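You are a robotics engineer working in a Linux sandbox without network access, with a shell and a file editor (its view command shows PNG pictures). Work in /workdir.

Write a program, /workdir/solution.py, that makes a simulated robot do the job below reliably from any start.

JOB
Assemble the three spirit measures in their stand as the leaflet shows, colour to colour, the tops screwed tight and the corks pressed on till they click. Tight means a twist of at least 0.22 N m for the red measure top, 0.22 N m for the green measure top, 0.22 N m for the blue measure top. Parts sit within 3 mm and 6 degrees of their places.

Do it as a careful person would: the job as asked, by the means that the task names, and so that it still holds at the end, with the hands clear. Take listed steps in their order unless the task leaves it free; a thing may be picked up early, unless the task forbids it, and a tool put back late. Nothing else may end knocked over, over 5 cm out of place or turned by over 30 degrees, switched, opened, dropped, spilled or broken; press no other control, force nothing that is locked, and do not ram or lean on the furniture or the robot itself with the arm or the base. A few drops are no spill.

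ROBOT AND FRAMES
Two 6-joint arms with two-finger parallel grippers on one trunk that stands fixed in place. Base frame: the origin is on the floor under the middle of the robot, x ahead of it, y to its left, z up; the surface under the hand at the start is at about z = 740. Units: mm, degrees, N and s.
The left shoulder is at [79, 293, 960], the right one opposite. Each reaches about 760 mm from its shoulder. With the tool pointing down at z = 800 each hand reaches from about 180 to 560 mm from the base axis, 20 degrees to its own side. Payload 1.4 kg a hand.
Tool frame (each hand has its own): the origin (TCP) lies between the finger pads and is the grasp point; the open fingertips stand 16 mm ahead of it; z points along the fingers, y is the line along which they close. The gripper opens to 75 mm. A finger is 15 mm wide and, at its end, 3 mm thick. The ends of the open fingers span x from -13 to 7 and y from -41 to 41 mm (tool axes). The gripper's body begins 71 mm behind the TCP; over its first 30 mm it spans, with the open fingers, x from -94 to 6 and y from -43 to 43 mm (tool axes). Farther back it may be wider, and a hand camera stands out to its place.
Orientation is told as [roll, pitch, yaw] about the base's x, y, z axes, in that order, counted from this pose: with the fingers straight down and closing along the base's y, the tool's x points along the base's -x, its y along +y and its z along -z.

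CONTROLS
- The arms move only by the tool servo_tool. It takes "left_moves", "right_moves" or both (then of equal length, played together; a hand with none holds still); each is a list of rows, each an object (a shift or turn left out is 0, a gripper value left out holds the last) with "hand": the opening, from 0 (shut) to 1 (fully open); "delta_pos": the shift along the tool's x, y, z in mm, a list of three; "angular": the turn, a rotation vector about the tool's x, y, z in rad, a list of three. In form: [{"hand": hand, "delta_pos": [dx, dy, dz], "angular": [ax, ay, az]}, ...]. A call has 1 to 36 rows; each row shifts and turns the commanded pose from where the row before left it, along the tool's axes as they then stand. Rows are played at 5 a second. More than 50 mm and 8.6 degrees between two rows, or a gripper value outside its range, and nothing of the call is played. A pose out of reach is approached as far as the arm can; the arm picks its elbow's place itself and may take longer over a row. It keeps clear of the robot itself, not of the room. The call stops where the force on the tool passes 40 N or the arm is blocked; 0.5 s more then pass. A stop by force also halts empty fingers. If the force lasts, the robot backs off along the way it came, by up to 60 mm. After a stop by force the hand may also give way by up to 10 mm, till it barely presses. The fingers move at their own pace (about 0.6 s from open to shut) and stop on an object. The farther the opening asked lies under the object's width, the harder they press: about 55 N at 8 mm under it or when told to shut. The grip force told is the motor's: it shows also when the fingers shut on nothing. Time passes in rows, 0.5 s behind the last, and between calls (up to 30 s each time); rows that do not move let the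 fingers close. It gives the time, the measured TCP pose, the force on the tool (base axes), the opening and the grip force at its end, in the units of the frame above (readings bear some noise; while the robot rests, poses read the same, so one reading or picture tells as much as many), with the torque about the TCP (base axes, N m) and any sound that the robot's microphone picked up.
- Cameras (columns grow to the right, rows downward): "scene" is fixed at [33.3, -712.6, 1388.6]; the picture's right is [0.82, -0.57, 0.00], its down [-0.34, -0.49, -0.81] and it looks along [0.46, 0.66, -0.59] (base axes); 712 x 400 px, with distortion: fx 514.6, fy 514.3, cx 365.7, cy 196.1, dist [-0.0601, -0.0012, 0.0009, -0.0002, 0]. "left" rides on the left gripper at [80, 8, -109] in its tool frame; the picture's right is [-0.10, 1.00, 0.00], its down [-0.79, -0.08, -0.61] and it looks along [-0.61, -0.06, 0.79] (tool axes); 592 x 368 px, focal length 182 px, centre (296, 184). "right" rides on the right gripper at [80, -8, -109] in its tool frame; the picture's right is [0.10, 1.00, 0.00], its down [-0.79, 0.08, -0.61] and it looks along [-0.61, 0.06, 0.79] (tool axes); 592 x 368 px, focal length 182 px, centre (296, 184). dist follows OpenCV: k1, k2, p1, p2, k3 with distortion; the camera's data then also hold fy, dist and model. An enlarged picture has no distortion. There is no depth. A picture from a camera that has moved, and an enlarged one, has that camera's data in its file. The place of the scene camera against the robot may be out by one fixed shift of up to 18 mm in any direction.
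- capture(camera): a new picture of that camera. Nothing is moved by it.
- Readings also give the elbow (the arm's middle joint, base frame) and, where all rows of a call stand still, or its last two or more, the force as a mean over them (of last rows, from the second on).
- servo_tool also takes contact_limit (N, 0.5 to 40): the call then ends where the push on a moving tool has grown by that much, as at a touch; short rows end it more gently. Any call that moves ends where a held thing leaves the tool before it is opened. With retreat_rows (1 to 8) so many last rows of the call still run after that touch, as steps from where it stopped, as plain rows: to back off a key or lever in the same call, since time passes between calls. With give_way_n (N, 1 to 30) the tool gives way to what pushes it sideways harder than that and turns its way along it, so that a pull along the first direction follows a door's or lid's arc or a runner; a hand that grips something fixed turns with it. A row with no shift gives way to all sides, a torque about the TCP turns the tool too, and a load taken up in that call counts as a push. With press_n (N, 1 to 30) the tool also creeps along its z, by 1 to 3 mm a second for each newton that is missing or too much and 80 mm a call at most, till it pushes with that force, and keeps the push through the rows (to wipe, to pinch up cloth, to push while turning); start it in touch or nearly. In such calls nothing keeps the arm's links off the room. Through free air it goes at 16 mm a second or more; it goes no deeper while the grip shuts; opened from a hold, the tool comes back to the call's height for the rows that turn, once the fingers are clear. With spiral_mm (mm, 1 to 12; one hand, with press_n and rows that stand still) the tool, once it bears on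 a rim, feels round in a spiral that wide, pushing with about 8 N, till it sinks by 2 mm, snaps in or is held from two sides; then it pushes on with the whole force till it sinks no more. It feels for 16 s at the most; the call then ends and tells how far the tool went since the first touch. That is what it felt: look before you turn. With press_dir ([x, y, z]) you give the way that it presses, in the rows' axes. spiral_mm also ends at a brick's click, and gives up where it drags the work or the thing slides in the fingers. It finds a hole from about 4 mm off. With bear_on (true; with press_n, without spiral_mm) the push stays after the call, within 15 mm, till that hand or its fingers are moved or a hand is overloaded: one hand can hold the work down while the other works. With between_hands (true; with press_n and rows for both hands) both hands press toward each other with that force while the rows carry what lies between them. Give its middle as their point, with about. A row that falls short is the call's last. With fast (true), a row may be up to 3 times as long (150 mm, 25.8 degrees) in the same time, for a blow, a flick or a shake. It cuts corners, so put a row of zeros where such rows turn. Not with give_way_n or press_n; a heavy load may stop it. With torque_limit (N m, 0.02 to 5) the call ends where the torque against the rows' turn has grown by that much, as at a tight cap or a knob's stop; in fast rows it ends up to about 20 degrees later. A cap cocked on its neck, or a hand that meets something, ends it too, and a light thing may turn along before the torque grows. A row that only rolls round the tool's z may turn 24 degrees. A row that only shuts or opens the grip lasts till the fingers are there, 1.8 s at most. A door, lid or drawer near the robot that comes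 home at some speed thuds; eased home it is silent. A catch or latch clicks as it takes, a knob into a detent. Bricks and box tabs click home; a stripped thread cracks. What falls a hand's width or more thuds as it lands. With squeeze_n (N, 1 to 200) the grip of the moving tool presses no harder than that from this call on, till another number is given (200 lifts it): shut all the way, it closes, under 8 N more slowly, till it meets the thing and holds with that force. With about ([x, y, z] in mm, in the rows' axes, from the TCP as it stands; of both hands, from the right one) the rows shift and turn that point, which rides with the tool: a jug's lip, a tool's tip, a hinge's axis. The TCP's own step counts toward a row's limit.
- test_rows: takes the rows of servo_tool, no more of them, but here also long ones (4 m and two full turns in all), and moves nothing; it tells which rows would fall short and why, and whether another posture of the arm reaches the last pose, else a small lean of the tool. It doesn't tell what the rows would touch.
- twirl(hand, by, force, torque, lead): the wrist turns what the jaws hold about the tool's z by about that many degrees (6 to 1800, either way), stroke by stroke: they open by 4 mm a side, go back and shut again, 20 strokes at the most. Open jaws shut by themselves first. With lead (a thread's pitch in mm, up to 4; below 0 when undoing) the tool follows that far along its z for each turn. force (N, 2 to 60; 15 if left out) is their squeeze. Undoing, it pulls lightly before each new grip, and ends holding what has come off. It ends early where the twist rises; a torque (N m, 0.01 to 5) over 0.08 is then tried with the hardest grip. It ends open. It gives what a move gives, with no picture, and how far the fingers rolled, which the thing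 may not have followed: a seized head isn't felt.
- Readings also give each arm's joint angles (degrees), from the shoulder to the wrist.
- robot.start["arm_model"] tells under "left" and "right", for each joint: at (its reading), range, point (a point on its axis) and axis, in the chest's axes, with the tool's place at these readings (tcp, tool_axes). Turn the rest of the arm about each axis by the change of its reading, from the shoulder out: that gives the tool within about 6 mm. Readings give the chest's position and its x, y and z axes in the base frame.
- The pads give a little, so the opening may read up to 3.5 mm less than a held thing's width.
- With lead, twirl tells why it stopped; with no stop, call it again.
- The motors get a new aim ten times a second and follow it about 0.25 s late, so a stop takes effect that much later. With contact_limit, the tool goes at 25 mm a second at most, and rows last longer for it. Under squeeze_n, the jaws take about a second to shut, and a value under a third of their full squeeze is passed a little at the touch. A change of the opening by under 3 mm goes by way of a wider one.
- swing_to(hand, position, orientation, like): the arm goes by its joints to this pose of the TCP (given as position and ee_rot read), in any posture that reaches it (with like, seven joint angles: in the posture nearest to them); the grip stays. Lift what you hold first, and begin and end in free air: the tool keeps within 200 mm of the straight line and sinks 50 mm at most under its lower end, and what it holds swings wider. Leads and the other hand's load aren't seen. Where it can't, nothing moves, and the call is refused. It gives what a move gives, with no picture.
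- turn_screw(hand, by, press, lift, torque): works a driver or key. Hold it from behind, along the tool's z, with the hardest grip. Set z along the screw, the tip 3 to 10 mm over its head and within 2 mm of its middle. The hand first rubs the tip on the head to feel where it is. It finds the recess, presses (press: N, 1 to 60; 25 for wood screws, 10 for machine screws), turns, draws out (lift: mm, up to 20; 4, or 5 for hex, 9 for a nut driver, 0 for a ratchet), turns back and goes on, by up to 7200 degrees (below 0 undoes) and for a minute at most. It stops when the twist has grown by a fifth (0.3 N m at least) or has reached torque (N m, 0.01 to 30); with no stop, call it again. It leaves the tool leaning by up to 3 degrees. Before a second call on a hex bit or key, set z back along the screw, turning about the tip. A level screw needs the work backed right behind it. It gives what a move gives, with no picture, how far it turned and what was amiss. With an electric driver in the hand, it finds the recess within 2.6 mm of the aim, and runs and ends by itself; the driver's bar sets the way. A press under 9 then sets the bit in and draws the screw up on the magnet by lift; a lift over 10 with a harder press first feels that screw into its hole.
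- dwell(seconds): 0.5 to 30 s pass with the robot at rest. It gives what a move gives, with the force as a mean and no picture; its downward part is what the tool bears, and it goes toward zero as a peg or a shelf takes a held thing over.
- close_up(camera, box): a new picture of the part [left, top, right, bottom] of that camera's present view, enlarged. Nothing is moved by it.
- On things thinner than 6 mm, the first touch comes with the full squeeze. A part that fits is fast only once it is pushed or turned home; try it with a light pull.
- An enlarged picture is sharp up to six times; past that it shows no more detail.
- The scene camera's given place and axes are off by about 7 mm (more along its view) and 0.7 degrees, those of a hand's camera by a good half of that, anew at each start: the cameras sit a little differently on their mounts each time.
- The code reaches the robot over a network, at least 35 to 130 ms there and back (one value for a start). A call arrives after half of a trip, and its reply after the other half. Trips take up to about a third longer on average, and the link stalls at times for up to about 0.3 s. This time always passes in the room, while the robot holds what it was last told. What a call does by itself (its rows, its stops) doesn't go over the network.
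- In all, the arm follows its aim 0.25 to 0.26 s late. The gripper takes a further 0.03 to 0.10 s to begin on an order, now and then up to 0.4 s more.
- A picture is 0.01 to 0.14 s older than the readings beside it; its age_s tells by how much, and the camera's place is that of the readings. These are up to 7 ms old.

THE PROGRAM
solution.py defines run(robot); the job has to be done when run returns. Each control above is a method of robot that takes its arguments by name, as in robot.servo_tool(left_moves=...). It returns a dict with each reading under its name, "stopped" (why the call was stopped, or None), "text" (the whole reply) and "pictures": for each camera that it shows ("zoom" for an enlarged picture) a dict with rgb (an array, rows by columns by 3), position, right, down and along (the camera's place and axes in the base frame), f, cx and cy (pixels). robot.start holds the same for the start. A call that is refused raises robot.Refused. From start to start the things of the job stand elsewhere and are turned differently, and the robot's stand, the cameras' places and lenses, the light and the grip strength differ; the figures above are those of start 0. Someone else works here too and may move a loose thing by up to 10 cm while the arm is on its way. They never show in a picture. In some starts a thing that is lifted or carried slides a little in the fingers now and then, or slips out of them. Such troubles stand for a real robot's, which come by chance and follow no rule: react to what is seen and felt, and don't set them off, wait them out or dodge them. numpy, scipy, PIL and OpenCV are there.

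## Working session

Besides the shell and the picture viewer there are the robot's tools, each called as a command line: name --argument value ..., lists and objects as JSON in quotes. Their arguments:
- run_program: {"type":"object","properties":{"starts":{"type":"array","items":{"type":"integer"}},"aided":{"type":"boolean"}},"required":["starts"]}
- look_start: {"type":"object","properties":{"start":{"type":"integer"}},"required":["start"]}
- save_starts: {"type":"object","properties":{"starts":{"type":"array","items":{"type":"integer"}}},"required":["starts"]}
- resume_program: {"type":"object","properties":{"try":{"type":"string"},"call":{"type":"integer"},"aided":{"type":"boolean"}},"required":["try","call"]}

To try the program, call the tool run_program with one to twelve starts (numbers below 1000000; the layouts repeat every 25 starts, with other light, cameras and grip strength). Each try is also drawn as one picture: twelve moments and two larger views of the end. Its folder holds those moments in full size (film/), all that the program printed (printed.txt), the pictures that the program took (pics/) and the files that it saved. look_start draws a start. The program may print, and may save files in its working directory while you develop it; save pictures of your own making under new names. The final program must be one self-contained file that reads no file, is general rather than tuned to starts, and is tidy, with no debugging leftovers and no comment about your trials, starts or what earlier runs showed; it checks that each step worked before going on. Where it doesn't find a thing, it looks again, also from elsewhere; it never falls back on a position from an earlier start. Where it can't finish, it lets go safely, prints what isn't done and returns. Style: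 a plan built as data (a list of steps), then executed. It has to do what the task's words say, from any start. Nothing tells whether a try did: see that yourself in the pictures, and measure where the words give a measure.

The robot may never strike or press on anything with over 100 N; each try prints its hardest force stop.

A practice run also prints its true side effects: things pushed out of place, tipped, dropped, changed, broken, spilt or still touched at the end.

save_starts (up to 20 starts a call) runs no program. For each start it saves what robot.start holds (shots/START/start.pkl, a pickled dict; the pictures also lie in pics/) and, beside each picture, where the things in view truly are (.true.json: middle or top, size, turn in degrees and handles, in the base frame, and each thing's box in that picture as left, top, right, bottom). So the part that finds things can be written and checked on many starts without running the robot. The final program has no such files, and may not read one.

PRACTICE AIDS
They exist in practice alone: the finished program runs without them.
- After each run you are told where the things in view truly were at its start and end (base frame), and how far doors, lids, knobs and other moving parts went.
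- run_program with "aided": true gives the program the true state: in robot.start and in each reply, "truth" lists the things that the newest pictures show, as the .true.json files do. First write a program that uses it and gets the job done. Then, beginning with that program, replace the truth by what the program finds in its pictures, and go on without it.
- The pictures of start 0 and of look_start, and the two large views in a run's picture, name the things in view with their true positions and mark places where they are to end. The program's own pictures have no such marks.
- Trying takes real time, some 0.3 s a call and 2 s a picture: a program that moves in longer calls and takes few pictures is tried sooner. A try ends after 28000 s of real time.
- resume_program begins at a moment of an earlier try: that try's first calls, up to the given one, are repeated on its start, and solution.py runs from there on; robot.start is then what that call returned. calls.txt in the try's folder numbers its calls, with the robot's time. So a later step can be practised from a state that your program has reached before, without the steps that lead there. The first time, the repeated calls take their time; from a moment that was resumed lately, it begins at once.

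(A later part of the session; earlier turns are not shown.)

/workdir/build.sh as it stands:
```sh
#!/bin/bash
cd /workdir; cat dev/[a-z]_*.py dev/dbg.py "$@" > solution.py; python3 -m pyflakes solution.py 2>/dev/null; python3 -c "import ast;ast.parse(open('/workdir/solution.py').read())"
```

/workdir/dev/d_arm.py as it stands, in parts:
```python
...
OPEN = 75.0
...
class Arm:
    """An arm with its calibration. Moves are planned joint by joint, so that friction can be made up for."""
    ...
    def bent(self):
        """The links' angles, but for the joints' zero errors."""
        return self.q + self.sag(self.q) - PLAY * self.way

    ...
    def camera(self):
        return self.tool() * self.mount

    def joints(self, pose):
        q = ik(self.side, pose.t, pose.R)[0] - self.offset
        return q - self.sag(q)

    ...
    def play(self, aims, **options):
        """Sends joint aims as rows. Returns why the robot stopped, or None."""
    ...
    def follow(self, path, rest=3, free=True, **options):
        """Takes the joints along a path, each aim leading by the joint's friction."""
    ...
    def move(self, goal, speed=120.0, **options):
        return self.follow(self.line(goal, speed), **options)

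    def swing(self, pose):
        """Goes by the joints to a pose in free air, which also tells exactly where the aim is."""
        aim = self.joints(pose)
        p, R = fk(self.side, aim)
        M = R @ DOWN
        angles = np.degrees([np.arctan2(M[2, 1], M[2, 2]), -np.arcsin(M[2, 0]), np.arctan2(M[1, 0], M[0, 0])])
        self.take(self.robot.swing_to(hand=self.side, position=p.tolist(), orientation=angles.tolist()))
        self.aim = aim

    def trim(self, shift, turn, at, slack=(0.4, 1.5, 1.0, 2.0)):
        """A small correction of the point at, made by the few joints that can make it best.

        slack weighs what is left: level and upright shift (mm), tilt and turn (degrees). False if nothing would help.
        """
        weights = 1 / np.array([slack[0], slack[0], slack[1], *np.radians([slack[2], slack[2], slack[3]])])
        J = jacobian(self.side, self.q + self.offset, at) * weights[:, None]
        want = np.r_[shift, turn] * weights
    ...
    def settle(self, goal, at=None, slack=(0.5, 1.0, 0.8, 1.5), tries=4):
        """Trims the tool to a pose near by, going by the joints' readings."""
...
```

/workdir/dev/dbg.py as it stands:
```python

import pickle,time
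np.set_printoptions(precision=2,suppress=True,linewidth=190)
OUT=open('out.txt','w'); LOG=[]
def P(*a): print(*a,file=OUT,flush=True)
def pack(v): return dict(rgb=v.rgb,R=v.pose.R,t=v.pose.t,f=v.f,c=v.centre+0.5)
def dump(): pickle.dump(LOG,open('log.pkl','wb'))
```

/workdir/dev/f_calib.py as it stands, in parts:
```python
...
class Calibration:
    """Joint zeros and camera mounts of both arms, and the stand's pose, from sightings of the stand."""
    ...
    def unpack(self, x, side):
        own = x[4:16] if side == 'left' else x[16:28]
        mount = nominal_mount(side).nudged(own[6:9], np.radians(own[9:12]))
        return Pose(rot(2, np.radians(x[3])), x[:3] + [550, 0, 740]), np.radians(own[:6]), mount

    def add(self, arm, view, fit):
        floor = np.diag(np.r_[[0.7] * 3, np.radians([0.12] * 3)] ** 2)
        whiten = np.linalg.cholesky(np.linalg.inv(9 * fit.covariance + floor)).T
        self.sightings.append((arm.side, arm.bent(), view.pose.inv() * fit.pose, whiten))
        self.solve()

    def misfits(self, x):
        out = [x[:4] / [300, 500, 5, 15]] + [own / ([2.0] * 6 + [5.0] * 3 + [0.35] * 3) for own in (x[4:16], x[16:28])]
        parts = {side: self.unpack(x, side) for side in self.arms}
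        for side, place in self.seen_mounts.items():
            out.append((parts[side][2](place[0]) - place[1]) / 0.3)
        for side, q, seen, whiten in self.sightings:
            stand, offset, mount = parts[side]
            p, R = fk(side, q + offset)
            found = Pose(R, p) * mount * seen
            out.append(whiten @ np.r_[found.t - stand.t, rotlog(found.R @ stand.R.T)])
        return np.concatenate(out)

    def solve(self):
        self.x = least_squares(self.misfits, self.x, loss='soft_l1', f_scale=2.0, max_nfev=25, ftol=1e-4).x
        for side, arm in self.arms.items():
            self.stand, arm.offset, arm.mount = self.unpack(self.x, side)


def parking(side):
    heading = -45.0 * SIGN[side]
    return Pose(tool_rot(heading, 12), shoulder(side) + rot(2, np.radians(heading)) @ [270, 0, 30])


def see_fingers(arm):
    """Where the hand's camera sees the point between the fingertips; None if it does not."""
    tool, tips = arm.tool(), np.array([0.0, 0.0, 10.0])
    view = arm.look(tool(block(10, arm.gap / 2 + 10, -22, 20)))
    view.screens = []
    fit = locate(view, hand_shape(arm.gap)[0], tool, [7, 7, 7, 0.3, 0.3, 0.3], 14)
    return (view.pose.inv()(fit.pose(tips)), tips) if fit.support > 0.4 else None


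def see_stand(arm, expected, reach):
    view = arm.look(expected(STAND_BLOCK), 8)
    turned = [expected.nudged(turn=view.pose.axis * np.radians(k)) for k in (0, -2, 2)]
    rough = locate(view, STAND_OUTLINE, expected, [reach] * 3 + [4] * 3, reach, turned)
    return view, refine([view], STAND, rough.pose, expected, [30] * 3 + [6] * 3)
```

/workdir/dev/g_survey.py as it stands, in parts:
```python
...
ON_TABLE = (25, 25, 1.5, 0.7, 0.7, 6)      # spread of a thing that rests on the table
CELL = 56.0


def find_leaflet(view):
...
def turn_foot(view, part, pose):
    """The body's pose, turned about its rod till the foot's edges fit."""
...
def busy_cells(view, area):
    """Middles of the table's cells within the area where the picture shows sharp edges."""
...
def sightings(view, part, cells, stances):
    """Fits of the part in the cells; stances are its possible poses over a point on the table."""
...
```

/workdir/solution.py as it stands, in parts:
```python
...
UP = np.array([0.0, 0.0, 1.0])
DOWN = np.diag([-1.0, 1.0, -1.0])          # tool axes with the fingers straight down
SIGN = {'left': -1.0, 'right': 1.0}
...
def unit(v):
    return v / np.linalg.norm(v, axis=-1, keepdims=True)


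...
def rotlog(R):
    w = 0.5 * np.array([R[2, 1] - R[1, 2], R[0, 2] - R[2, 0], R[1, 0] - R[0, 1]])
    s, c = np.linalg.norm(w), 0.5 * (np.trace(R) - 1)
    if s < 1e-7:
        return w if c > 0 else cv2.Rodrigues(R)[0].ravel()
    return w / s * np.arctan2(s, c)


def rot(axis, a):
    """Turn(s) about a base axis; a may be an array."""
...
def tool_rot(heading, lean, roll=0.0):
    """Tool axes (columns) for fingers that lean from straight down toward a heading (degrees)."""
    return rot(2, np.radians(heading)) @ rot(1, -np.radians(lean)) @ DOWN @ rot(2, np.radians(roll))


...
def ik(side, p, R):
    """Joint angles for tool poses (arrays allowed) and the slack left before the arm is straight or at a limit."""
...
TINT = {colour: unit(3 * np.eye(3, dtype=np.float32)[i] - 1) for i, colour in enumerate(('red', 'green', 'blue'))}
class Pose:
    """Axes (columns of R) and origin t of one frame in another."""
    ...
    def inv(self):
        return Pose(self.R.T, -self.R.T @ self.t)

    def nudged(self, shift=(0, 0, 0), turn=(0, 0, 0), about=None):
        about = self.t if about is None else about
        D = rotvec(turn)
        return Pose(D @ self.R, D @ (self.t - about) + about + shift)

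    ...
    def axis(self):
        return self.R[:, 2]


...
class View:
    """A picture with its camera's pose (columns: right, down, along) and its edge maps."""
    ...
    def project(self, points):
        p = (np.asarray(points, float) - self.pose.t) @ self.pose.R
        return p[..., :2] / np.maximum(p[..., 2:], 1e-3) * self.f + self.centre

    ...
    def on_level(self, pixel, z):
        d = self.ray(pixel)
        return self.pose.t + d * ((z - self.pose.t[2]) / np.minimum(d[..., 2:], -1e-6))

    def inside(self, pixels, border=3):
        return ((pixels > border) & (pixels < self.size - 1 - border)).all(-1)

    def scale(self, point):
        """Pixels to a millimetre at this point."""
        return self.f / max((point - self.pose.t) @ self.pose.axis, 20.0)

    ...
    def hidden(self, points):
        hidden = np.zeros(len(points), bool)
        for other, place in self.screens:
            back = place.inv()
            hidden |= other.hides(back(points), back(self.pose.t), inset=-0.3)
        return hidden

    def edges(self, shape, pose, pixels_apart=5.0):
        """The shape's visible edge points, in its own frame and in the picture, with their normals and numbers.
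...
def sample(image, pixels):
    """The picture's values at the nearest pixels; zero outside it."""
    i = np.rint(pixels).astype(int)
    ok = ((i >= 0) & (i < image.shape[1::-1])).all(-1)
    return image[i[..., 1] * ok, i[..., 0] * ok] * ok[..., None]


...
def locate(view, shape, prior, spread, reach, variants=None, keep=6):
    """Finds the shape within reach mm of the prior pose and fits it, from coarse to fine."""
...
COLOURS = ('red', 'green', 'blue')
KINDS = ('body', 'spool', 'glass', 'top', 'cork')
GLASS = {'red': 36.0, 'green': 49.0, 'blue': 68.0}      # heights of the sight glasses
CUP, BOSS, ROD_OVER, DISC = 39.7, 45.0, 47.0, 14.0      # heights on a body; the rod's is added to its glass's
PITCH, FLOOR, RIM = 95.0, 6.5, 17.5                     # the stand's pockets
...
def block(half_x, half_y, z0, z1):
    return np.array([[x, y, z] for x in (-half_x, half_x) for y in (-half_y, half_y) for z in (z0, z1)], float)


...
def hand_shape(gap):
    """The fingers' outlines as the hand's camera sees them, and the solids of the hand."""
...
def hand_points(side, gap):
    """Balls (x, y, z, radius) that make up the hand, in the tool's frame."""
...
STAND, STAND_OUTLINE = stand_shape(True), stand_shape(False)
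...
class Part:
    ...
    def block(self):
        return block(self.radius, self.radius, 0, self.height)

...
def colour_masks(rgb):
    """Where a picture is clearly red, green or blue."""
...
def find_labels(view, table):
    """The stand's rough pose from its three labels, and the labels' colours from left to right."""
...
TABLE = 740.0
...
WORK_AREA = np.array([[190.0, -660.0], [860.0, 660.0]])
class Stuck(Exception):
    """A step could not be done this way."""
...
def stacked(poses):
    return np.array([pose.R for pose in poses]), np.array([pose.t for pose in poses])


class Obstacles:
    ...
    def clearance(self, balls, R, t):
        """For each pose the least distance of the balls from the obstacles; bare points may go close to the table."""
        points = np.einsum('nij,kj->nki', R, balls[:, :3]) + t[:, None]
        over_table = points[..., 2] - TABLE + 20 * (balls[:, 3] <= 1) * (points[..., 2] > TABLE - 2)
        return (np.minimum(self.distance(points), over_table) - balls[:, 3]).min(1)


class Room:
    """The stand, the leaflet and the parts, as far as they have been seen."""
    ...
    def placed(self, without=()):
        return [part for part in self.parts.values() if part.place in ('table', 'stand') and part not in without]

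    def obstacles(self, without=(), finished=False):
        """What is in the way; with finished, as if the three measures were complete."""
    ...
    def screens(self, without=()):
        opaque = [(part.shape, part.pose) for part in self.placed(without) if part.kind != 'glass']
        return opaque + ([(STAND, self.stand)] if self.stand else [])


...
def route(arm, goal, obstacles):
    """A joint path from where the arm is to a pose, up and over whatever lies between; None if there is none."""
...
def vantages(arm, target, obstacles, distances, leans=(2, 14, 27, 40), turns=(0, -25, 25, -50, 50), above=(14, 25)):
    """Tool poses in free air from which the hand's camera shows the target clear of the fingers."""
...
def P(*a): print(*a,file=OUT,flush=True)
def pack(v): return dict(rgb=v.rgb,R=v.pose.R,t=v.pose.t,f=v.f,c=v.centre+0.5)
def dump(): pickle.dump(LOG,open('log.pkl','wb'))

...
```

```bash
cd /workdir && cat >> dev/g_survey.py <<'E'


def seen_colour(view, shape, pose):
    """The colour that the picture shows on the coloured side of the shape's bands."""
    _, u, normals, which = view.edges(shape, pose, 2.0)
    banded = shape.ways[which] != 0
    u, step = u[banded], normals[banded] * max(0.9 * view.scale(pose.t), 1.3)
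    change = (np.sqrt(sample(view.rgb, u + step) + 6.0) - np.sqrt(sample(view.rgb, u - step) + 6.0)).sum(0)
    return max(COLOURS, key=lambda colour: change @ TINT[colour]) if len(u) > 3 else None


def coloured_cells(view, cells, colour):
    spots = view.on_level(np.argwhere(colour_masks(view.rgb)[colour])[:, ::-1], TABLE + 15)[:, :2]
    return [middle for middle in cells if (np.abs(spots - middle) < CELL).all(1).sum() > 6]


def tiles(area):
    """The area cut into pieces that fit a picture, in an order that keeps the way short."""
    area = np.clip(area, *WORK_AREA)
    nx, ny = np.ceil((area[1] - area[0]) / [225, 225]).astype(int)
    xs, ys = np.linspace(area[0, 0], area[1, 0], nx + 1), np.linspace(area[0, 1], area[1, 1], ny + 1)
    pieces = [np.array([[xs[i], ys[j]], [xs[i + 1], ys[j + 1]]]) for i in range(nx) for j in range(ny)[::1 - 2 * (i % 2)]]
    return sorted(pieces, key=lambda piece: piece[:, 1].mean() < 0)
E
cat > dev/h_plan.py <<'E'


# ---------------------------------------------------------------- choosing grips
WIDTH = {'body': 7.7, 'spool': 15.0, 'glass': 40.0, 'top': 43.0, 'cork': 25.5}      # where the fingers take it
SQUEEZE = {'body': 45.0, 'spool': 35.0, 'glass': 25.0, 'top': 35.0, 'cork': 30.0}
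PAD = np.array([0.0, 0.0, 8.0])             # the point of the tool that is brought onto a part's axis
HEADINGS = np.arange(0.0, 360.0, 7.5)


def opening(part):
    return WIDTH[part.kind] + 22


def grip_on(part, heading, lean):
    """The tool's pose in the part's frame."""
    tips = {'body': BOSS + 9, 'spool': 7.0, 'glass': part.height - 22, 'top': 3.0, 'cork': 8.5}[part.kind]
    R = tool_rot(heading, lean)
    return Pose(R, UP * (tips + 8 * np.cos(np.radians(lean)) + 7 * abs(np.sin(np.radians(lean)))) - R @ PAD)


def rise(part):
    """How far the hand stands above its grip while it looks at the part from clear above it."""
    return max(part.height - grip_on(part, 0, 0)(PAD)[2] + 22, 40.0)


def seat(part):
    """The height of the part's underside in its measure, and that at which it first meets the measure."""
    h = GLASS[part.colour]
    return {'body': (0, RIM - FLOOR), 'spool': (BOSS, h + ROD_OVER), 'glass': (CUP, h + ROD_OVER),
            'top': (CUP + h, h + ROD_OVER), 'cork': (CUP + h + DISC, CUP + h + 34)}[part.kind]


def merit(arm, R, t, lift, balls, obstacles):
    """How well the arm can stand at these tool poses and rise from them; below zero it cannot."""
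    q, slack = ik(arm.side, t, R)
    slack = np.minimum(slack, ik(arm.side, t + UP * lift, R)[1])
    score = np.minimum(slack - 4, 26) * 0.6
    good = np.flatnonzero(score > 0)
    for height in np.linspace(0, lift, int(lift / 30) + 2):
        clear = obstacles.clearance(balls, R[good], t[good] + UP * height)
        score[good] = np.minimum(score[good], np.minimum(clear - 4, 10 + 0.3 * np.minimum(clear - 14, 18)))
        good = good[score[good] > 0]
    return np.where(score > 0, score * (1 - 0.25 * (q[:, 4] ** 2 + 0.5 * q[:, 5] ** 2) / 3), score)


def grip_merits(arm, part, pose, leans, lift, obstacles):
    """The merit of every lean (rows) and heading (columns) of a grip on the part at this pose."""
    R, t = stacked([pose * grip_on(part, heading, lean) for lean in leans for heading in HEADINGS])
    return merit(arm, R, t, lift, hand_points(arm.side, opening(part)), obstacles).reshape(len(leans), -1)


class Transfer:
    """A way to take a part from one pose to another with one grip."""

    def __init__(self, score, arm, grip, target):
        self.score, self.arm, self.grip, self.target = score, arm, grip, target


def best_transfer(arm, part, leans, taking, target, putting):
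    """The best grip that serves at both ends; a body goes in either way round, a round part at any turn."""
    n = len(HEADINGS)
    turns = (0, n // 2) if part.kind == 'body' and target.t[2] > TABLE + 3 else range(n)
    both = np.array([[taking, np.roll(putting, -turn, 1)] for turn in turns])
    scores = np.where(both.min(1) > 0, 0.7 * both.min(1) + 0.3 * both.mean(1), -1)
    k, i, j = np.unravel_index(np.argmax(scores), scores.shape)
    turn = Pose(rot(2, np.radians(HEADINGS[turns[k]])))
    return Transfer(scores[k, i, j], arm, grip_on(part, HEADINGS[j], leans[i]), target * turn)
E
cat > dev/i_job.py <<'E'


# ---------------------------------------------------------------- looking and moving about
class Crew:
    """Both arms in the room: how they get about, and what they find out by looking."""

    def __init__(self, robot):
        self.arms = {side: Arm(robot, side) for side in SIGN}
        self.room = Room()
        self.active = None

    def nearer(self, point):
        return self.arms['left' if point[1] > 0 else 'right']

    def other(self, arm):
        return self.arms['left' if arm.side == 'right' else 'right']

    def go(self, arm, goal):
        """Takes the arm to a pose through free air, the other arm having made way."""
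        if self.active not in (None, arm):
            idle, self.active = self.active, None
            self.go(idle, parking(idle.side))
        self.active = arm
        path = route(arm, goal, self.room.obstacles())
        if path is None:
            raise Stuck('there is no free way for the arm')
        stopped = arm.follow(path)
        if stopped:
            P('STOP in go', stopped, goal.t, arm.tool().t) #D
            arm.recover()
            raise Stuck(f'the arm was stopped ({stopped})')

    def look(self, arm, points, without=(), margin=3.0):
        view = arm.look(points, margin)
        view.screens += self.room.screens(without)
        if arm.held and arm.held not in without and arm.held.kind != 'glass':
            view.screens.append((arm.held.shape, arm.tool() * arm.grasp))
        return view

    def watch(self, arm, points, distances, shun=(), leans=(2, 14, 27, 40)):
        """Brings the hand's camera to where it shows the points, away from the joint angles to shun."""
        poses = vantages(arm, points.mean(0), self.room.obstacles(), distances, leans, above=(15, 25, 35))
        hand, best, least = hand_shape(arm.gap)[1], None, np.inf
        for pose in [arm.tool()] + poses:
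            view = View(np.zeros((368, 592, 3), np.uint8), pose * arm.mount, 181.5, 296, 184, [(hand, pose)])
            unseen = 1 - np.mean(view.inside(view.project(points), 12) & ~view.hidden(points))
            sight, q = points.mean(0) - view.pose.t, arm.joints(pose)
            cost = 12 * unseen + 0.25 * np.abs(q - arm.q).max() + 3 * max(np.linalg.norm(sight) / max(distances) - 1, 0)
            cost += 4 * max(unit(sight)[2] + 0.72, 0) + 3 * max(0.8 - unit(sight) @ view.pose.axis, 0)
            cost += sum(2 * max(1 - np.linalg.norm(view.pose.t - eye) / 160, 0) for eye in shun)
            if cost < least:
                best, least = pose, cost
        if np.linalg.norm(best.t - arm.tool().t) > 1 or self.active is not arm:
            self.go(arm, best)

    def calibrate(self):
        """Finds the stand, and measures against it how each arm and its camera are really set."""
        calibration = Calibration(self.arms)
        for arm in self.arms.values():
            arm.swing(parking(arm.side))
        for arm in self.arms.values():
            stand, eyes = calibration.stand, []
            while len(eyes) < 6 and not stand:
                middle = np.array([545.0, 50.0 * SIGN[arm.side] * -1 - 45, TABLE])
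                self.watch(arm, middle + block(60, 190, 0, 1), (360, 420), eyes)
                eyes.append(arm.camera().t)
                stand, self.room.labels = find_labels(arm.look(middle + block(90, 300, 0, 1)), TABLE) or (None, None)
            if not stand:
                raise Stuck('the stand was not found')
            poses = vantages(arm, stand.t, self.room.obstacles(), (240, 290, 340, 400), (2, 14, 27, 40, 50))
            angles, visited, good = np.array([arm.joints(pose) for pose in poses]), [], 0
            while len(visited) < 10 and (good < 6 or arm.side not in calibration.seen_mounts):
                apart = [np.linalg.norm(angles - angles[i], axis=1) for i in visited]
                visited.append(int(np.argmax(np.min(apart, 0) if visited else [pose.t[2] for pose in poses])))
                self.go(arm, poses[visited[-1]])
                if arm.side not in calibration.seen_mounts:
                    calibration.add_fingers(arm)
                view, fit = see_stand(arm, calibration.stand or stand, 22)
                if fit.support > 0.45:
                    calibration.add(arm, view, fit)
                    good += 1
            if good < 3:
                raise Stuck('the stand was not seen clearly')
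        self.room.stand = calibration.stand
        P('cal', calibration.x[:4], calibration.x[4:16], calibration.x[16:], arm.reply['clock']) #D
        LOG.append(('cal', [(a, b, c.R, c.t, d) for a, b, c, d in calibration.sightings], calibration.seen_mounts, calibration.x)) #D

    def find_leaflet(self):
        for arm in (self.active, self.other(self.active)):
            points = np.array([760.0, self.room.stand.t[1], TABLE]) + block(60, 240, 0, 250)
            self.watch(arm, points, (430, 500, 560), leans=(40, 52, 64))
            self.room.leaflet = find_leaflet(self.look(arm, points + block(30, 90, 0, 0)))
            P('leaflet', self.room.leaflet and (self.room.leaflet.t, rotlog(self.room.leaflet.R))) #D
            if self.room.leaflet:
                return

    def vacant(self, pose, part):
        """Whether a part could lie here, given the other things."""
        middle = pose(UP * part.height / 2)
        others = [other for other in self.room.placed([part]) if other.place == 'table']
        return all(np.linalg.norm((other.pose(UP * other.height / 2) - middle)[:2]) > 20 for other in others)

    def scan(self, arm, area, wanted, stances=None):
        """Looks for the wanted parts in an area of the table, and confirms each find in a closer picture."""
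        middle, half = area.mean(0), (area[1] - area[0]) / 2
        view = self.look(arm, np.r_[middle, TABLE] + block(*half + 20, 0, 60), wanted)
        cells, found = busy_cells(view, area), []
        for part in {part.shape.colour and part or part.kind: part for part in wanted}.values():
            where = cells if part.kind in ('spool', 'glass') else coloured_cells(view, cells, part.colour)
            for fit in sightings(view, part, where, stances(part) if stances else [Pose()]):
                if fit.support > (0.45 if part.kind == 'spool' else 0.28):
                    found.append((fit.support * fit.count ** 0.4, part, fit.pose))
        for _, like, pose in sorted(found, key=lambda find: -find[0]):
            part = next((p for p in wanted if p.place == 'unknown' and (p is like or p.kind == like.kind == 'spool')), None)
            if part and self.vacant(pose, part) and seen_colour(view, part.shape, pose) in (part.shape.colour, None):
                close = self.look(arm, pose(part.block()), [part], 5)
                if part.kind == 'body' and pose.axis[2] > 0.9:
                    pose = turn_foot(close, part, pose)
                fit = locate(close, part.shape, pose, ON_TABLE, 6)
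                P('  scan', part, fit.pose.t, 'sup %.2f' % fit.support, fit.count, seen_colour(close, part.shape, fit.pose), '%.0f' % np.degrees(rotlog(fit.pose.R)[2])) #D
                if fit.support > LEAST_SUPPORT[part.kind] and seen_colour(close, part.shape, fit.pose) == part.shape.colour:
                    part.pose, part.place = fit.pose, 'table'
                else: LOG.append(('scan', str(part), pack(close), fit.pose.R, fit.pose.t)) #D

    def search(self, parts, area=WORK_AREA, rounds=3, stances=None):
        """Looks over an area for parts whose place is unknown, from other sides with each round."""
        eyes = {}
        for turn in range(rounds):
            for k, piece in enumerate(tiles(area)):
                wanted = [part for part in parts if part.place == 'unknown']
                if not wanted:
                    return
                middle = np.r_[piece.mean(0), TABLE]
                arm = self.nearer(middle)
                arm = self.other(arm) if turn == 1 and abs(middle[1]) < 150 else arm
                self.watch(arm, middle + block(*(piece[1] - piece[0]) / 2, 0, 40), (330, 400, 470), eyes.get(k, ()))
                eyes.setdefault(k, []).append(arm.camera().t)
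                self.scan(arm, piece, wanted, stances)

    def survey(self):
        self.calibrate()
        self.find_leaflet()
        self.search(list(self.room.parts.values()))
        self.room.surveyed = True
E
python3 - <<'E'
s=open('/workdir/dev/g_survey.py').read()
s=s.replace("CELL = 56.0\n","CELL = 56.0\nLEAST_SUPPORT = {'body': 0.42, 'spool': 0.5, 'glass': 0.36, 'top': 0.45, 'cork': 0.45}\n")
open('/workdir/dev/g_survey.py','w').write(s)
s=open('/workdir/dev/f_calib.py').read()
i=s.index('def see_fingers'); j=s.index('def see_stand')
s=s[:i]+s[j:]
s=s.replace('''    def misfits(self, x):''','''    def add_fingers(self, arm):
        """Where the hand's camera sees the point between the fingertips tells where the camera sits."""
        tool, tips = arm.tool(), np.array([0.0, 0.0, 10.0])
        view = arm.look(tool(block(10, arm.gap / 2 + 10, -22, 20)))
        view.screens = []
        fit = locate(view, hand_shape(arm.gap)[0], tool, [7, 7, 7, 0.3, 0.3, 0.3], 14)
        P('fingers', fit.support, fit.pose.t - tool.t) #D
        if fit.support > 0.45:
            self.seen_mounts[arm.side] = view.pose.inv()(fit.pose(tips)), tips
            self.solve()

    def misfits(self, x):''')
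s=s.replace("self.stand, arm.offset, arm.mount = self.unpack(self.x, side)","stand, arm.offset, arm.mount = self.unpack(self.x, side)\n        self.stand = stand if self.sightings else None")
open('/workdir/dev/f_calib.py','w').write(s)
s=open('/workdir/dev/d_arm.py').read()
s=s.replace('''        self.aim = aim

''','''        self.aim = aim
        self.play([aim] * 3)

    def recover(self):
        """After a stop: up into free air, where the aim can be set afresh."""
        self.move(self.tool().nudged(UP * 30), 60, free=False)
        self.swing(self.tool().nudged(UP * 15))

''')
open('/workdir/dev/d_arm.py','w').write(s)
E
cat > dev/j_work.py <<'E'


# ---------------------------------------------------------------- handling the parts
ASSEMBLY_LEANS = (16, 22, 28, 34, 40, 46)
STAGING_LEANS = (0, 10, 20, 30, 38, 46, 51, 56)
HOVER = 14.0


def upright(pose):
    """The pose set upright, its turn about its own axis kept."""
    tilt = np.cross(pose.axis, UP)
    return pose.nudged(turn=tilt * np.arctan2(np.linalg.norm(tilt), pose.axis[2]) / max(np.linalg.norm(tilt), 1e-9))


class Fitter(Crew):
    """Takes the parts up and puts them together."""

    def measure(self, colour):
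        return [self.room.parts[kind, colour] for kind in KINDS]

    def see(self, arm, part, expected, spread, reach):
        view = self.look(arm, expected(part.block()), [part], 4 + reach * 0.6)
        fit = locate(view, part.shape, expected, spread, reach)
        P('   see', part, 'sup %.2f' % fit.support, fit.count, fit.pose.t - expected.t, np.degrees(rotlog(fit.pose.R @ expected.R.T)), 'sd', np.sqrt(np.diag(fit.covariance))[:3]) #D
        LOG.append(('see', part.kind, part.colour, part.place, pack(view), fit.pose.R, fit.pose.t, expected.R, expected.t, arm.gap, arm.tool().R, arm.tool().t, arm.side, arm.bent())) #D
        return fit

    def see_held(self, arm):
        fit = self.see(arm, arm.held, arm.tool() * arm.grasp, (3, 3, 3, 2, 2, 3), 5)
        if fit.support > 0.3:
            arm.grasp = arm.tool().inv() * fit.pose
        return fit

    def see_base(self, arm, part):
        """The frame of the part's measure (on the floor of its pocket), from what the part goes onto."""
        if part.kind == 'body':
            view = self.look(arm, self.room.pocket(part.colour)(block(50, 45, -5, 12)))
            view.screens = [screen for screen in view.screens if screen[0] is not STAND]
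            fit = locate(view, STAND, self.room.stand, (4, 4, 3, 0.5, 0.5, 1), 6)
            P('   stand sup %.2f' % fit.support, fit.pose.t - self.room.stand.t, np.degrees(rotlog(fit.pose.R @ self.room.stand.R.T))) #D
            return fit.pose * self.room.stand.inv() * self.room.pocket(part.colour)
        under = self.room.parts['top' if part.kind == 'cork' else 'body', part.colour]
        fit = self.see(arm, under, under.pose, (4, 4, 3, 0.5, 0.5, 2), 6)
        return fit.pose * Pose(t=-UP * seat(under)[0])

    def pick(self, part, transfer):
        arm, grip = transfer.arm, transfer.grip
        P('PICK', part, arm.side, 'score %.1f' % transfer.score, part.pose.t, 'lean %.0f' % np.degrees(np.arccos(-grip.axis[2])), arm.reply['clock']) #D
        goal, start = part.pose * grip, part.pose.t
        arm.hand = opening(part) / OPEN
        self.go(arm, goal.nudged(UP * rise(part)))
        for height in (10, 0, 0):
            fit = self.see(arm, part, part.pose, (6, 6, 3, 0.7, 0.7, 5), 12 if height else 5)
            goal = goal.nudged(fit.pose.t - part.pose.t)
            part.pose = fit.pose
            off = goal.t - arm.tool().t
            P('  off', off) #D
            if height or np.linalg.norm(off) > 5:
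                arm.move(goal.nudged(UP * height), 70)
            elif np.linalg.norm(off) > 1.8:
                arm.settle(goal, slack=(1.0, 0.8, 1.0, 2.0), tries=2)
        arm.grip(0, squeeze_n=SQUEEZE[part.kind])
        arm.play([arm.aim] * 4)
        grasp = arm.tool().inv() * part.pose
        P('  gripped', arm.gap, arm.reply[arm.side + '_grasp_force'], grasp.t) #D
        arm.held, part.place = part, 'hand'
        arm.grasp = grasp.nudged([0, -grasp(grip(PAD))[1], 0])
        arm.move(arm.tool().nudged(UP * 30), 60)
        self.see_held(arm)

    def aim_for(self, arm, base, height, heading):
        """Where the held part and the tool belong, at this height in a measure's frame."""
        place = base * Pose(t=UP * height)
        turn = place.inv() * heading * arm.grasp
        angle = np.arctan2(turn.R[1, 0] - turn.R[0, 1], turn.R[0, 0] + turn.R[1, 1])
        place = place * Pose(rot(2, np.round(angle / np.pi) * np.pi if arm.held.kind == 'body' else angle))
        return place, place * arm.grasp.inv()

    def align(self, arm, heading, height, tolerance):
        part = arm.held
        for attempt in range(7):
            self.see_held(arm)
            base = self.see_base(arm, part)
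            place, goal = self.aim_for(arm, base, height, heading)
            now = arm.tool() * arm.grasp
            shift, turn = place.t - now.t, rotlog(place.R @ now.R.T)
            P('  align', shift, np.degrees(turn)) #D
            if np.linalg.norm(shift) > 5 or np.linalg.norm(turn) > np.radians(3):
                arm.move(goal, 40)
            elif np.linalg.norm(shift[:2]) < tolerance and abs(shift[2]) < 2.5 and np.linalg.norm(turn) < np.radians(1.8):
                break
            else:
                arm.settle(goal, place.t, (0.6 * tolerance, 1.5, 1.0, 1.2 if part.kind == 'body' else 4))
        return base

    def release(self, arm, pose, place):
        part = arm.held
        arm.grip(WIDTH[part.kind] + 14)
        arm.play([arm.aim] * 2)
        arm.held, part.pose, part.place = None, pose, place

    def fit(self, part, transfer):
        arm = transfer.arm
        depth, entry = seat(part)
        heading = transfer.target * transfer.grip
        P('FIT', part, arm.reply['clock']) #D
        pocket = self.room.pocket(part.colour)
        self.go(arm, self.aim_for(arm, pocket, entry + HOVER, heading)[1])
        base = self.align(arm, heading, entry + 4, 0.6)
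        for height in ([entry - 7] if entry - depth > 20 else []) + [depth]:
            place, goal = self.aim_for(arm, base, height, heading)
            arm.move(goal, 25, free=False)
            self.see_held(arm)
            base = self.see_base(arm, part)
            P('  DOWN to', height, base.inv()((arm.tool() * arm.grasp).t), arm.reply[arm.side + '_contact_force'], arm.reply['stopped']) #D
        return place
E
cat > e7.py <<'E'

def plan(job,part):
    room=job.room; pocket=room.pocket(part.colour); depth,entry=seat(part); target=pocket*Pose(t=UP*depth); best=None
    for arm in (job.nearer(pocket.t),job.other(job.nearer(pocket.t))):
        a=grip_merits(arm,part,part.pose,ASSEMBLY_LEANS,rise(part),room.obstacles([part]))
        b=grip_merits(arm,part,target,ASSEMBLY_LEANS,entry-depth+HOVER,room.obstacles(job.measure(part.colour)[:KINDS.index(part.kind)+1]))
        t=best_transfer(arm,part,ASSEMBLY_LEANS,a,target,b)
        if best is None or t.score>best.score+3: best=t
    return best
def run(robot):
    job=Fitter(robot)
    try:
        job.survey()
        P('surveyed',job.active.reply['clock'],[str(p) for p in job.room.parts.values() if p.place!='table'])
        for kind in KINDS[:3]:
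            for colour in COLOURS:
                part=job.room.parts[kind,colour]
                if kind!='body' and job.room.parts[KINDS[KINDS.index(kind)-1],colour].place!='stand': continue
                t=plan(job,part)
                if t.score<=0: P('no plan',part); continue
                job.pick(part,t); place=job.fit(part,t); arm=t.arm
                job.release(arm,place,'stand')
                arm.move(arm.tool().nudged(UP*(seat(part)[1]-seat(part)[0]+(rise(part) if kind!='spool' else 10))),70)
                f=job.see(arm,part,place,(3,3,3,2,2,3),6); P('  FINAL',job.room.pocket(colour).inv()(f.pose.t))
                part.pose=f.pose
    finally: dump()
E
./build.sh e7.py; wc -l solution.py
```

```text
1436 solution.py
```

run_program --starts '[0,2,9]'

```text
start 0: the program ran to its end; ended at 508 s after 364 calls; force stops 0; side effects: none; picture: runs/009_start0/film.png
truly, at the start (base frame, mm): red measure body middle [551.0, 147.0, 781.0], turned 62.0 degrees; valve spool middle [398.0, -37.0, 750.0], turned -161.0 degrees; short sight glass middle [299.0, 213.0, 758.0], turned 167.0 degrees; green measure body middle [444.0, 307.0, 788.0], turned 127.0 degrees; valve spool middle [434.0, 190.0, 750.0], turned 124.0 degrees; medium sight glass middle [321.0, -67.0, 764.0], turned -39.0 degrees; blue measure body middle [592.0, 253.0, 797.0], turned -84.0 degrees; valve spool middle [634.0, 13.0, 750.0], turned -103.0 degrees; tall sight glass middle [621.0, -103.0, 774.0], turned 26.0 degrees; red measure top middle [507.0, -350.0, 757.0], turned 80.0 degrees; red collared cork middle [673.0, -212.0, 754.0], turned 45.0 degrees; green measure top middle [583.0, -461.0, 757.0], turned 41.0 degrees; green collared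 cork middle [622.0, -297.0, 754.0], turned 148.0 degrees; blue measure top middle [396.0, -251.0, 757.0], turned -26.0 degrees; blue collared cork middle [274.0, -191.0, 754.0], turned -133.0 degrees
truly, at the end (base frame, mm): red measure body middle [550.0, -45.0, 789.0], turned 90.0 degrees; valve spool middle [551.0, -139.0, 803.0], turned 179.0 degrees; short sight glass middle [550.0, -46.0, 806.0], turned 124.0 degrees; green measure body middle [550.0, -139.0, 796.0], turned 90.0 degrees; valve spool middle [701.0, -54.0, 750.0], turned 77.0 degrees; medium sight glass middle [551.0, -139.0, 813.0], turned -67.0 degrees; blue measure body middle [592.0, 253.0, 797.0], turned -84.0 degrees; valve spool middle [634.0, 13.0, 750.0], turned -103.0 degrees; tall sight glass middle [621.0, -103.0, 774.0], turned 26.0 degrees; red measure top middle [507.0, -350.0, 757.0], turned 80.0 degrees; red collared cork middle [673.0, -212.0, 754.0], turned 45.0 degrees; green measure top middle [583.0, -461.0, 757.0], turned 41.0 degrees; green collared cork middle [622.0, -297.0, 754.0], turned 148.0 degrees; blue measure top middle [396.0, -251.0, 757.0], turned -26.0 degrees; blue collared cork middle [274.0, -191.0, 754.0], turned -133.0 degrees; leaflet middle [815.0, -143.0, 873.0], turned -90.0 degrees

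start 2: the program ran to its end; ended at 644 s after 471 calls; force stops 0; side effects: none; picture: runs/009_start2/film.png
truly, at the start (base frame, mm): red measure body middle [649.0, 62.0, 781.0], turned 50.0 degrees; valve spool middle [661.0, 373.0, 750.0], turned -76.0 degrees; short sight glass middle [620.0, 190.0, 758.0], turned -163.0 degrees; green measure body middle [467.0, 220.0, 788.0], turned 68.0 degrees; valve spool middle [395.0, 138.0, 750.0], turned 53.0 degrees; medium sight glass middle [349.0, -15.0, 764.0], turned 5.0 degrees; blue measure body middle [307.0, 181.0, 797.0], turned 106.0 degrees; valve spool middle [441.0, 302.0, 750.0], turned 65.0 degrees; tall sight glass middle [387.0, 389.0, 774.0], turned -98.0 degrees; red measure top middle [700.0, -357.0, 757.0], turned 121.0 degrees; red collared cork middle [424.0, 52.0, 754.0], turned -50.0 degrees; green measure top middle [567.0, -274.0, 757.0], turned 168.0 degrees; green collared cork middle [425.0, -290.0, 754.0], turned 58.0 degrees; blue measure top middle [429.0, -151.0, 757.0], turned 140.0 degrees; blue collared cork middle [625.0, -128.0, 754.0], turned 66.0 degrees
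truly, at the end (base frame, mm): red measure body middle [551.0, 104.0, 789.0], turned 90.0 degrees; valve spool middle [551.0, -84.0, 803.0], turned 100.0 degrees; short sight glass middle [551.0, 105.0, 806.0], turned 167.0 degrees; green measure body middle [549.0, 11.0, 796.0], turned 90.0 degrees; valve spool middle [551.0, 104.0, 803.0], turned 60.0 degrees; medium sight glass middle [550.0, 11.0, 813.0], turned 28.0 degrees; blue measure body middle [551.0, -85.0, 805.0], turned 90.0 degrees; valve spool middle [549.0, 11.0, 803.0], turned 19.0 degrees; tall sight glass middle [551.0, -85.0, 822.0], turned -150.0 degrees; red measure top middle [700.0, -357.0, 757.0], turned 121.0 degrees; red collared cork middle [424.0, 52.0, 754.0], turned -50.0 degrees; green measure top middle [567.0, -274.0, 757.0], turned 168.0 degrees; green collared cork middle [425.0, -290.0, 754.0], turned 58.0 degrees; blue measure top middle [429.0, -151.0, 757.0], turned 140.0 degrees; blue collared cork middle [625.0, -128.0, 754.0], turned 66.0 degrees; leaflet middle [810.0, -4.0, 873.0], turned -94.0 degrees

start 9: the program ran to its end; ended at 724 s after 530 calls; force stops 0; side effects: none; picture: runs/009_start9/film.png
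truly, at the start (base frame, mm): red measure body middle [472.0, 236.0, 781.0], turned 111.0 degrees; valve spool middle [392.0, 136.0, 750.0], turned -88.0 degrees; short sight glass middle [457.0, 495.0, 758.0], turned -41.0 degrees; green measure body middle [555.0, 417.0, 788.0], turned -17.0 degrees; valve spool middle [333.0, -233.0, 750.0], turned -11.0 degrees; medium sight glass middle [431.0, 344.0, 764.0], turned 123.0 degrees; blue measure body middle [432.0, -8.0, 797.0], turned 27.0 degrees; valve spool middle [617.0, 93.0, 750.0], turned 119.0 degrees; tall sight glass middle [571.0, 216.0, 774.0], turned 1.0 degrees; red measure top middle [661.0, -382.0, 757.0], turned 168.0 degrees; red collared cork middle [382.0, -153.0, 754.0], turned 145.0 degrees; green measure top middle [250.0, -312.0, 757.0], turned -43.0 degrees; green collared cork middle [421.0, -245.0, 754.0], turned 91.0 degrees; blue measure top middle [631.0, -98.0, 757.0], turned -178.0 degrees; blue collared cork middle [541.0, -279.0, 754.0], turned -172.0 degrees; pink pane middle [424.0, -778.0, 750.0], turned -54.0 degrees
truly, at the end (base frame, mm): red measure body middle [454.0, 374.0, 761.0], turned 121.0 degrees; valve spool middle [543.0, 109.0, 758.0], turned -92.0 degrees; short sight glass middle [554.0, 121.0, 774.0], turned -92.0 degrees; green measure body middle [550.0, 10.0, 796.0], turned -90.0 degrees; valve spool middle [531.0, -73.0, 769.0], turned -103.0 degrees; medium sight glass middle [549.0, 10.0, 813.0], turned 54.0 degrees; blue measure body middle [461.0, -90.0, 760.0], turned 92.0 degrees; valve spool middle [670.0, 79.0, 750.0], turned 155.0 degrees; tall sight glass middle [802.0, -512.0, 760.0], turned -60.0 degrees; red measure top middle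 [661.0, -382.0, 757.0], turned 168.0 degrees; red collared cork middle [382.0, -153.0, 754.0], turned 145.0 degrees; green measure top middle [250.0, -312.0, 757.0], turned -43.0 degrees; green collared cork middle [421.0, -245.0, 754.0], turned 91.0 degrees; blue measure top middle [632.0, -98.0, 757.0], turned -178.0 degrees; blue collared cork middle [541.0, -279.0, 754.0], turned -172.0 degrees; leaflet middle [782.0, -44.0, 873.0], turned -86.0 degrees
```

```bash
cd /workdir; ls; ls dev runs | head -80; wc -l dev/*.py; cat build.sh; cat e7.py
```

```text
a1.py
a2.py
a3.py
a4.py
build.sh
dev
e6.py
e7.py
layouts.pkl
old
out.txt
pics
runs
shots
solution.py
start0
test.pkl
dev:
a_kin.py
b_vision.py
c_shapes.py
d_arm.py
dbg.py
e_room.py
f_calib.py
g_survey.py
h_plan.py
i_job.py
j_work.py
mont.py
plot.py
tools.py

runs:
002_start0
003_start0
004_start0
005_start0
005_start1
006_start13
006_start15
006_start3
007_start18
007_start3
008_start0
008_start1
008_start10
008_start11
008_start2
008_start3
008_start4
008_start5
008_start6
008_start7
008_start8
008_start9
009_start0
009_start2
009_start9
  111 dev/a_kin.py
  313 dev/b_vision.py
  154 dev/c_shapes.py
  217 dev/d_arm.py
    7 dev/dbg.py
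  141 dev/e_room.py
   62 dev/f_calib.py
   78 dev/g_survey.py
   67 dev/h_plan.py
  144 dev/i_job.py
  116 dev/j_work.py
   12 dev/mont.py
   18 dev/plot.py
   64 dev/tools.py
 1504 total
#!/bin/bash
cd /workdir; cat dev/[a-z]_*.py dev/dbg.py "$@" > solution.py; python3 -m pyflakes solution.py 2>/dev/null; python3 -c "import ast;ast.parse(open('/workdir/solution.py').read())"

def plan(job,part):
    room=job.room; pocket=room.pocket(part.colour); depth,entry=seat(part); target=pocket*Pose(t=UP*depth); best=None
    for arm in (job.nearer(pocket.t),job.other(job.nearer(pocket.t))):
        a=grip_merits(arm,part,part.pose,ASSEMBLY_LEANS,rise(part),room.obstacles([part]))
        b=grip_merits(arm,part,target,ASSEMBLY_LEANS,entry-depth+HOVER,room.obstacles(job.measure(part.colour)[:KINDS.index(part.kind)+1]))
        t=best_transfer(arm,part,ASSEMBLY_LEANS,a,target,b)
        if best is None or t.score>best.score+3: best=t
    return best
def run(robot):
    job=Fitter(robot)
    try:
        job.survey()
        P('surveyed',job.active.reply['clock'],[str(p) for p in job.room.parts.values() if p.place!='table'])
        for kind in KINDS[:3]:
            for colour in COLOURS:
                part=job.room.parts[kind,colour]
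                if kind!='body' and job.room.parts[KINDS[KINDS.index(kind)-1],colour].place!='stand': continue
                t=plan(job,part)
                if t.score<=0: P('no plan',part); continue
                job.pick(part,t); place=job.fit(part,t); arm=t.arm
                job.release(arm,place,'stand')
                arm.move(arm.tool().nudged(UP*(seat(part)[1]-seat(part)[0]+(rise(part) if kind!='spool' else 10))),70)
                f=job.see(arm,part,place,(3,3,3,2,2,3),6); P('  FINAL',job.room.pocket(colour).inv()(f.pose.t))
                part.pose=f.pose
    finally: dump()
```

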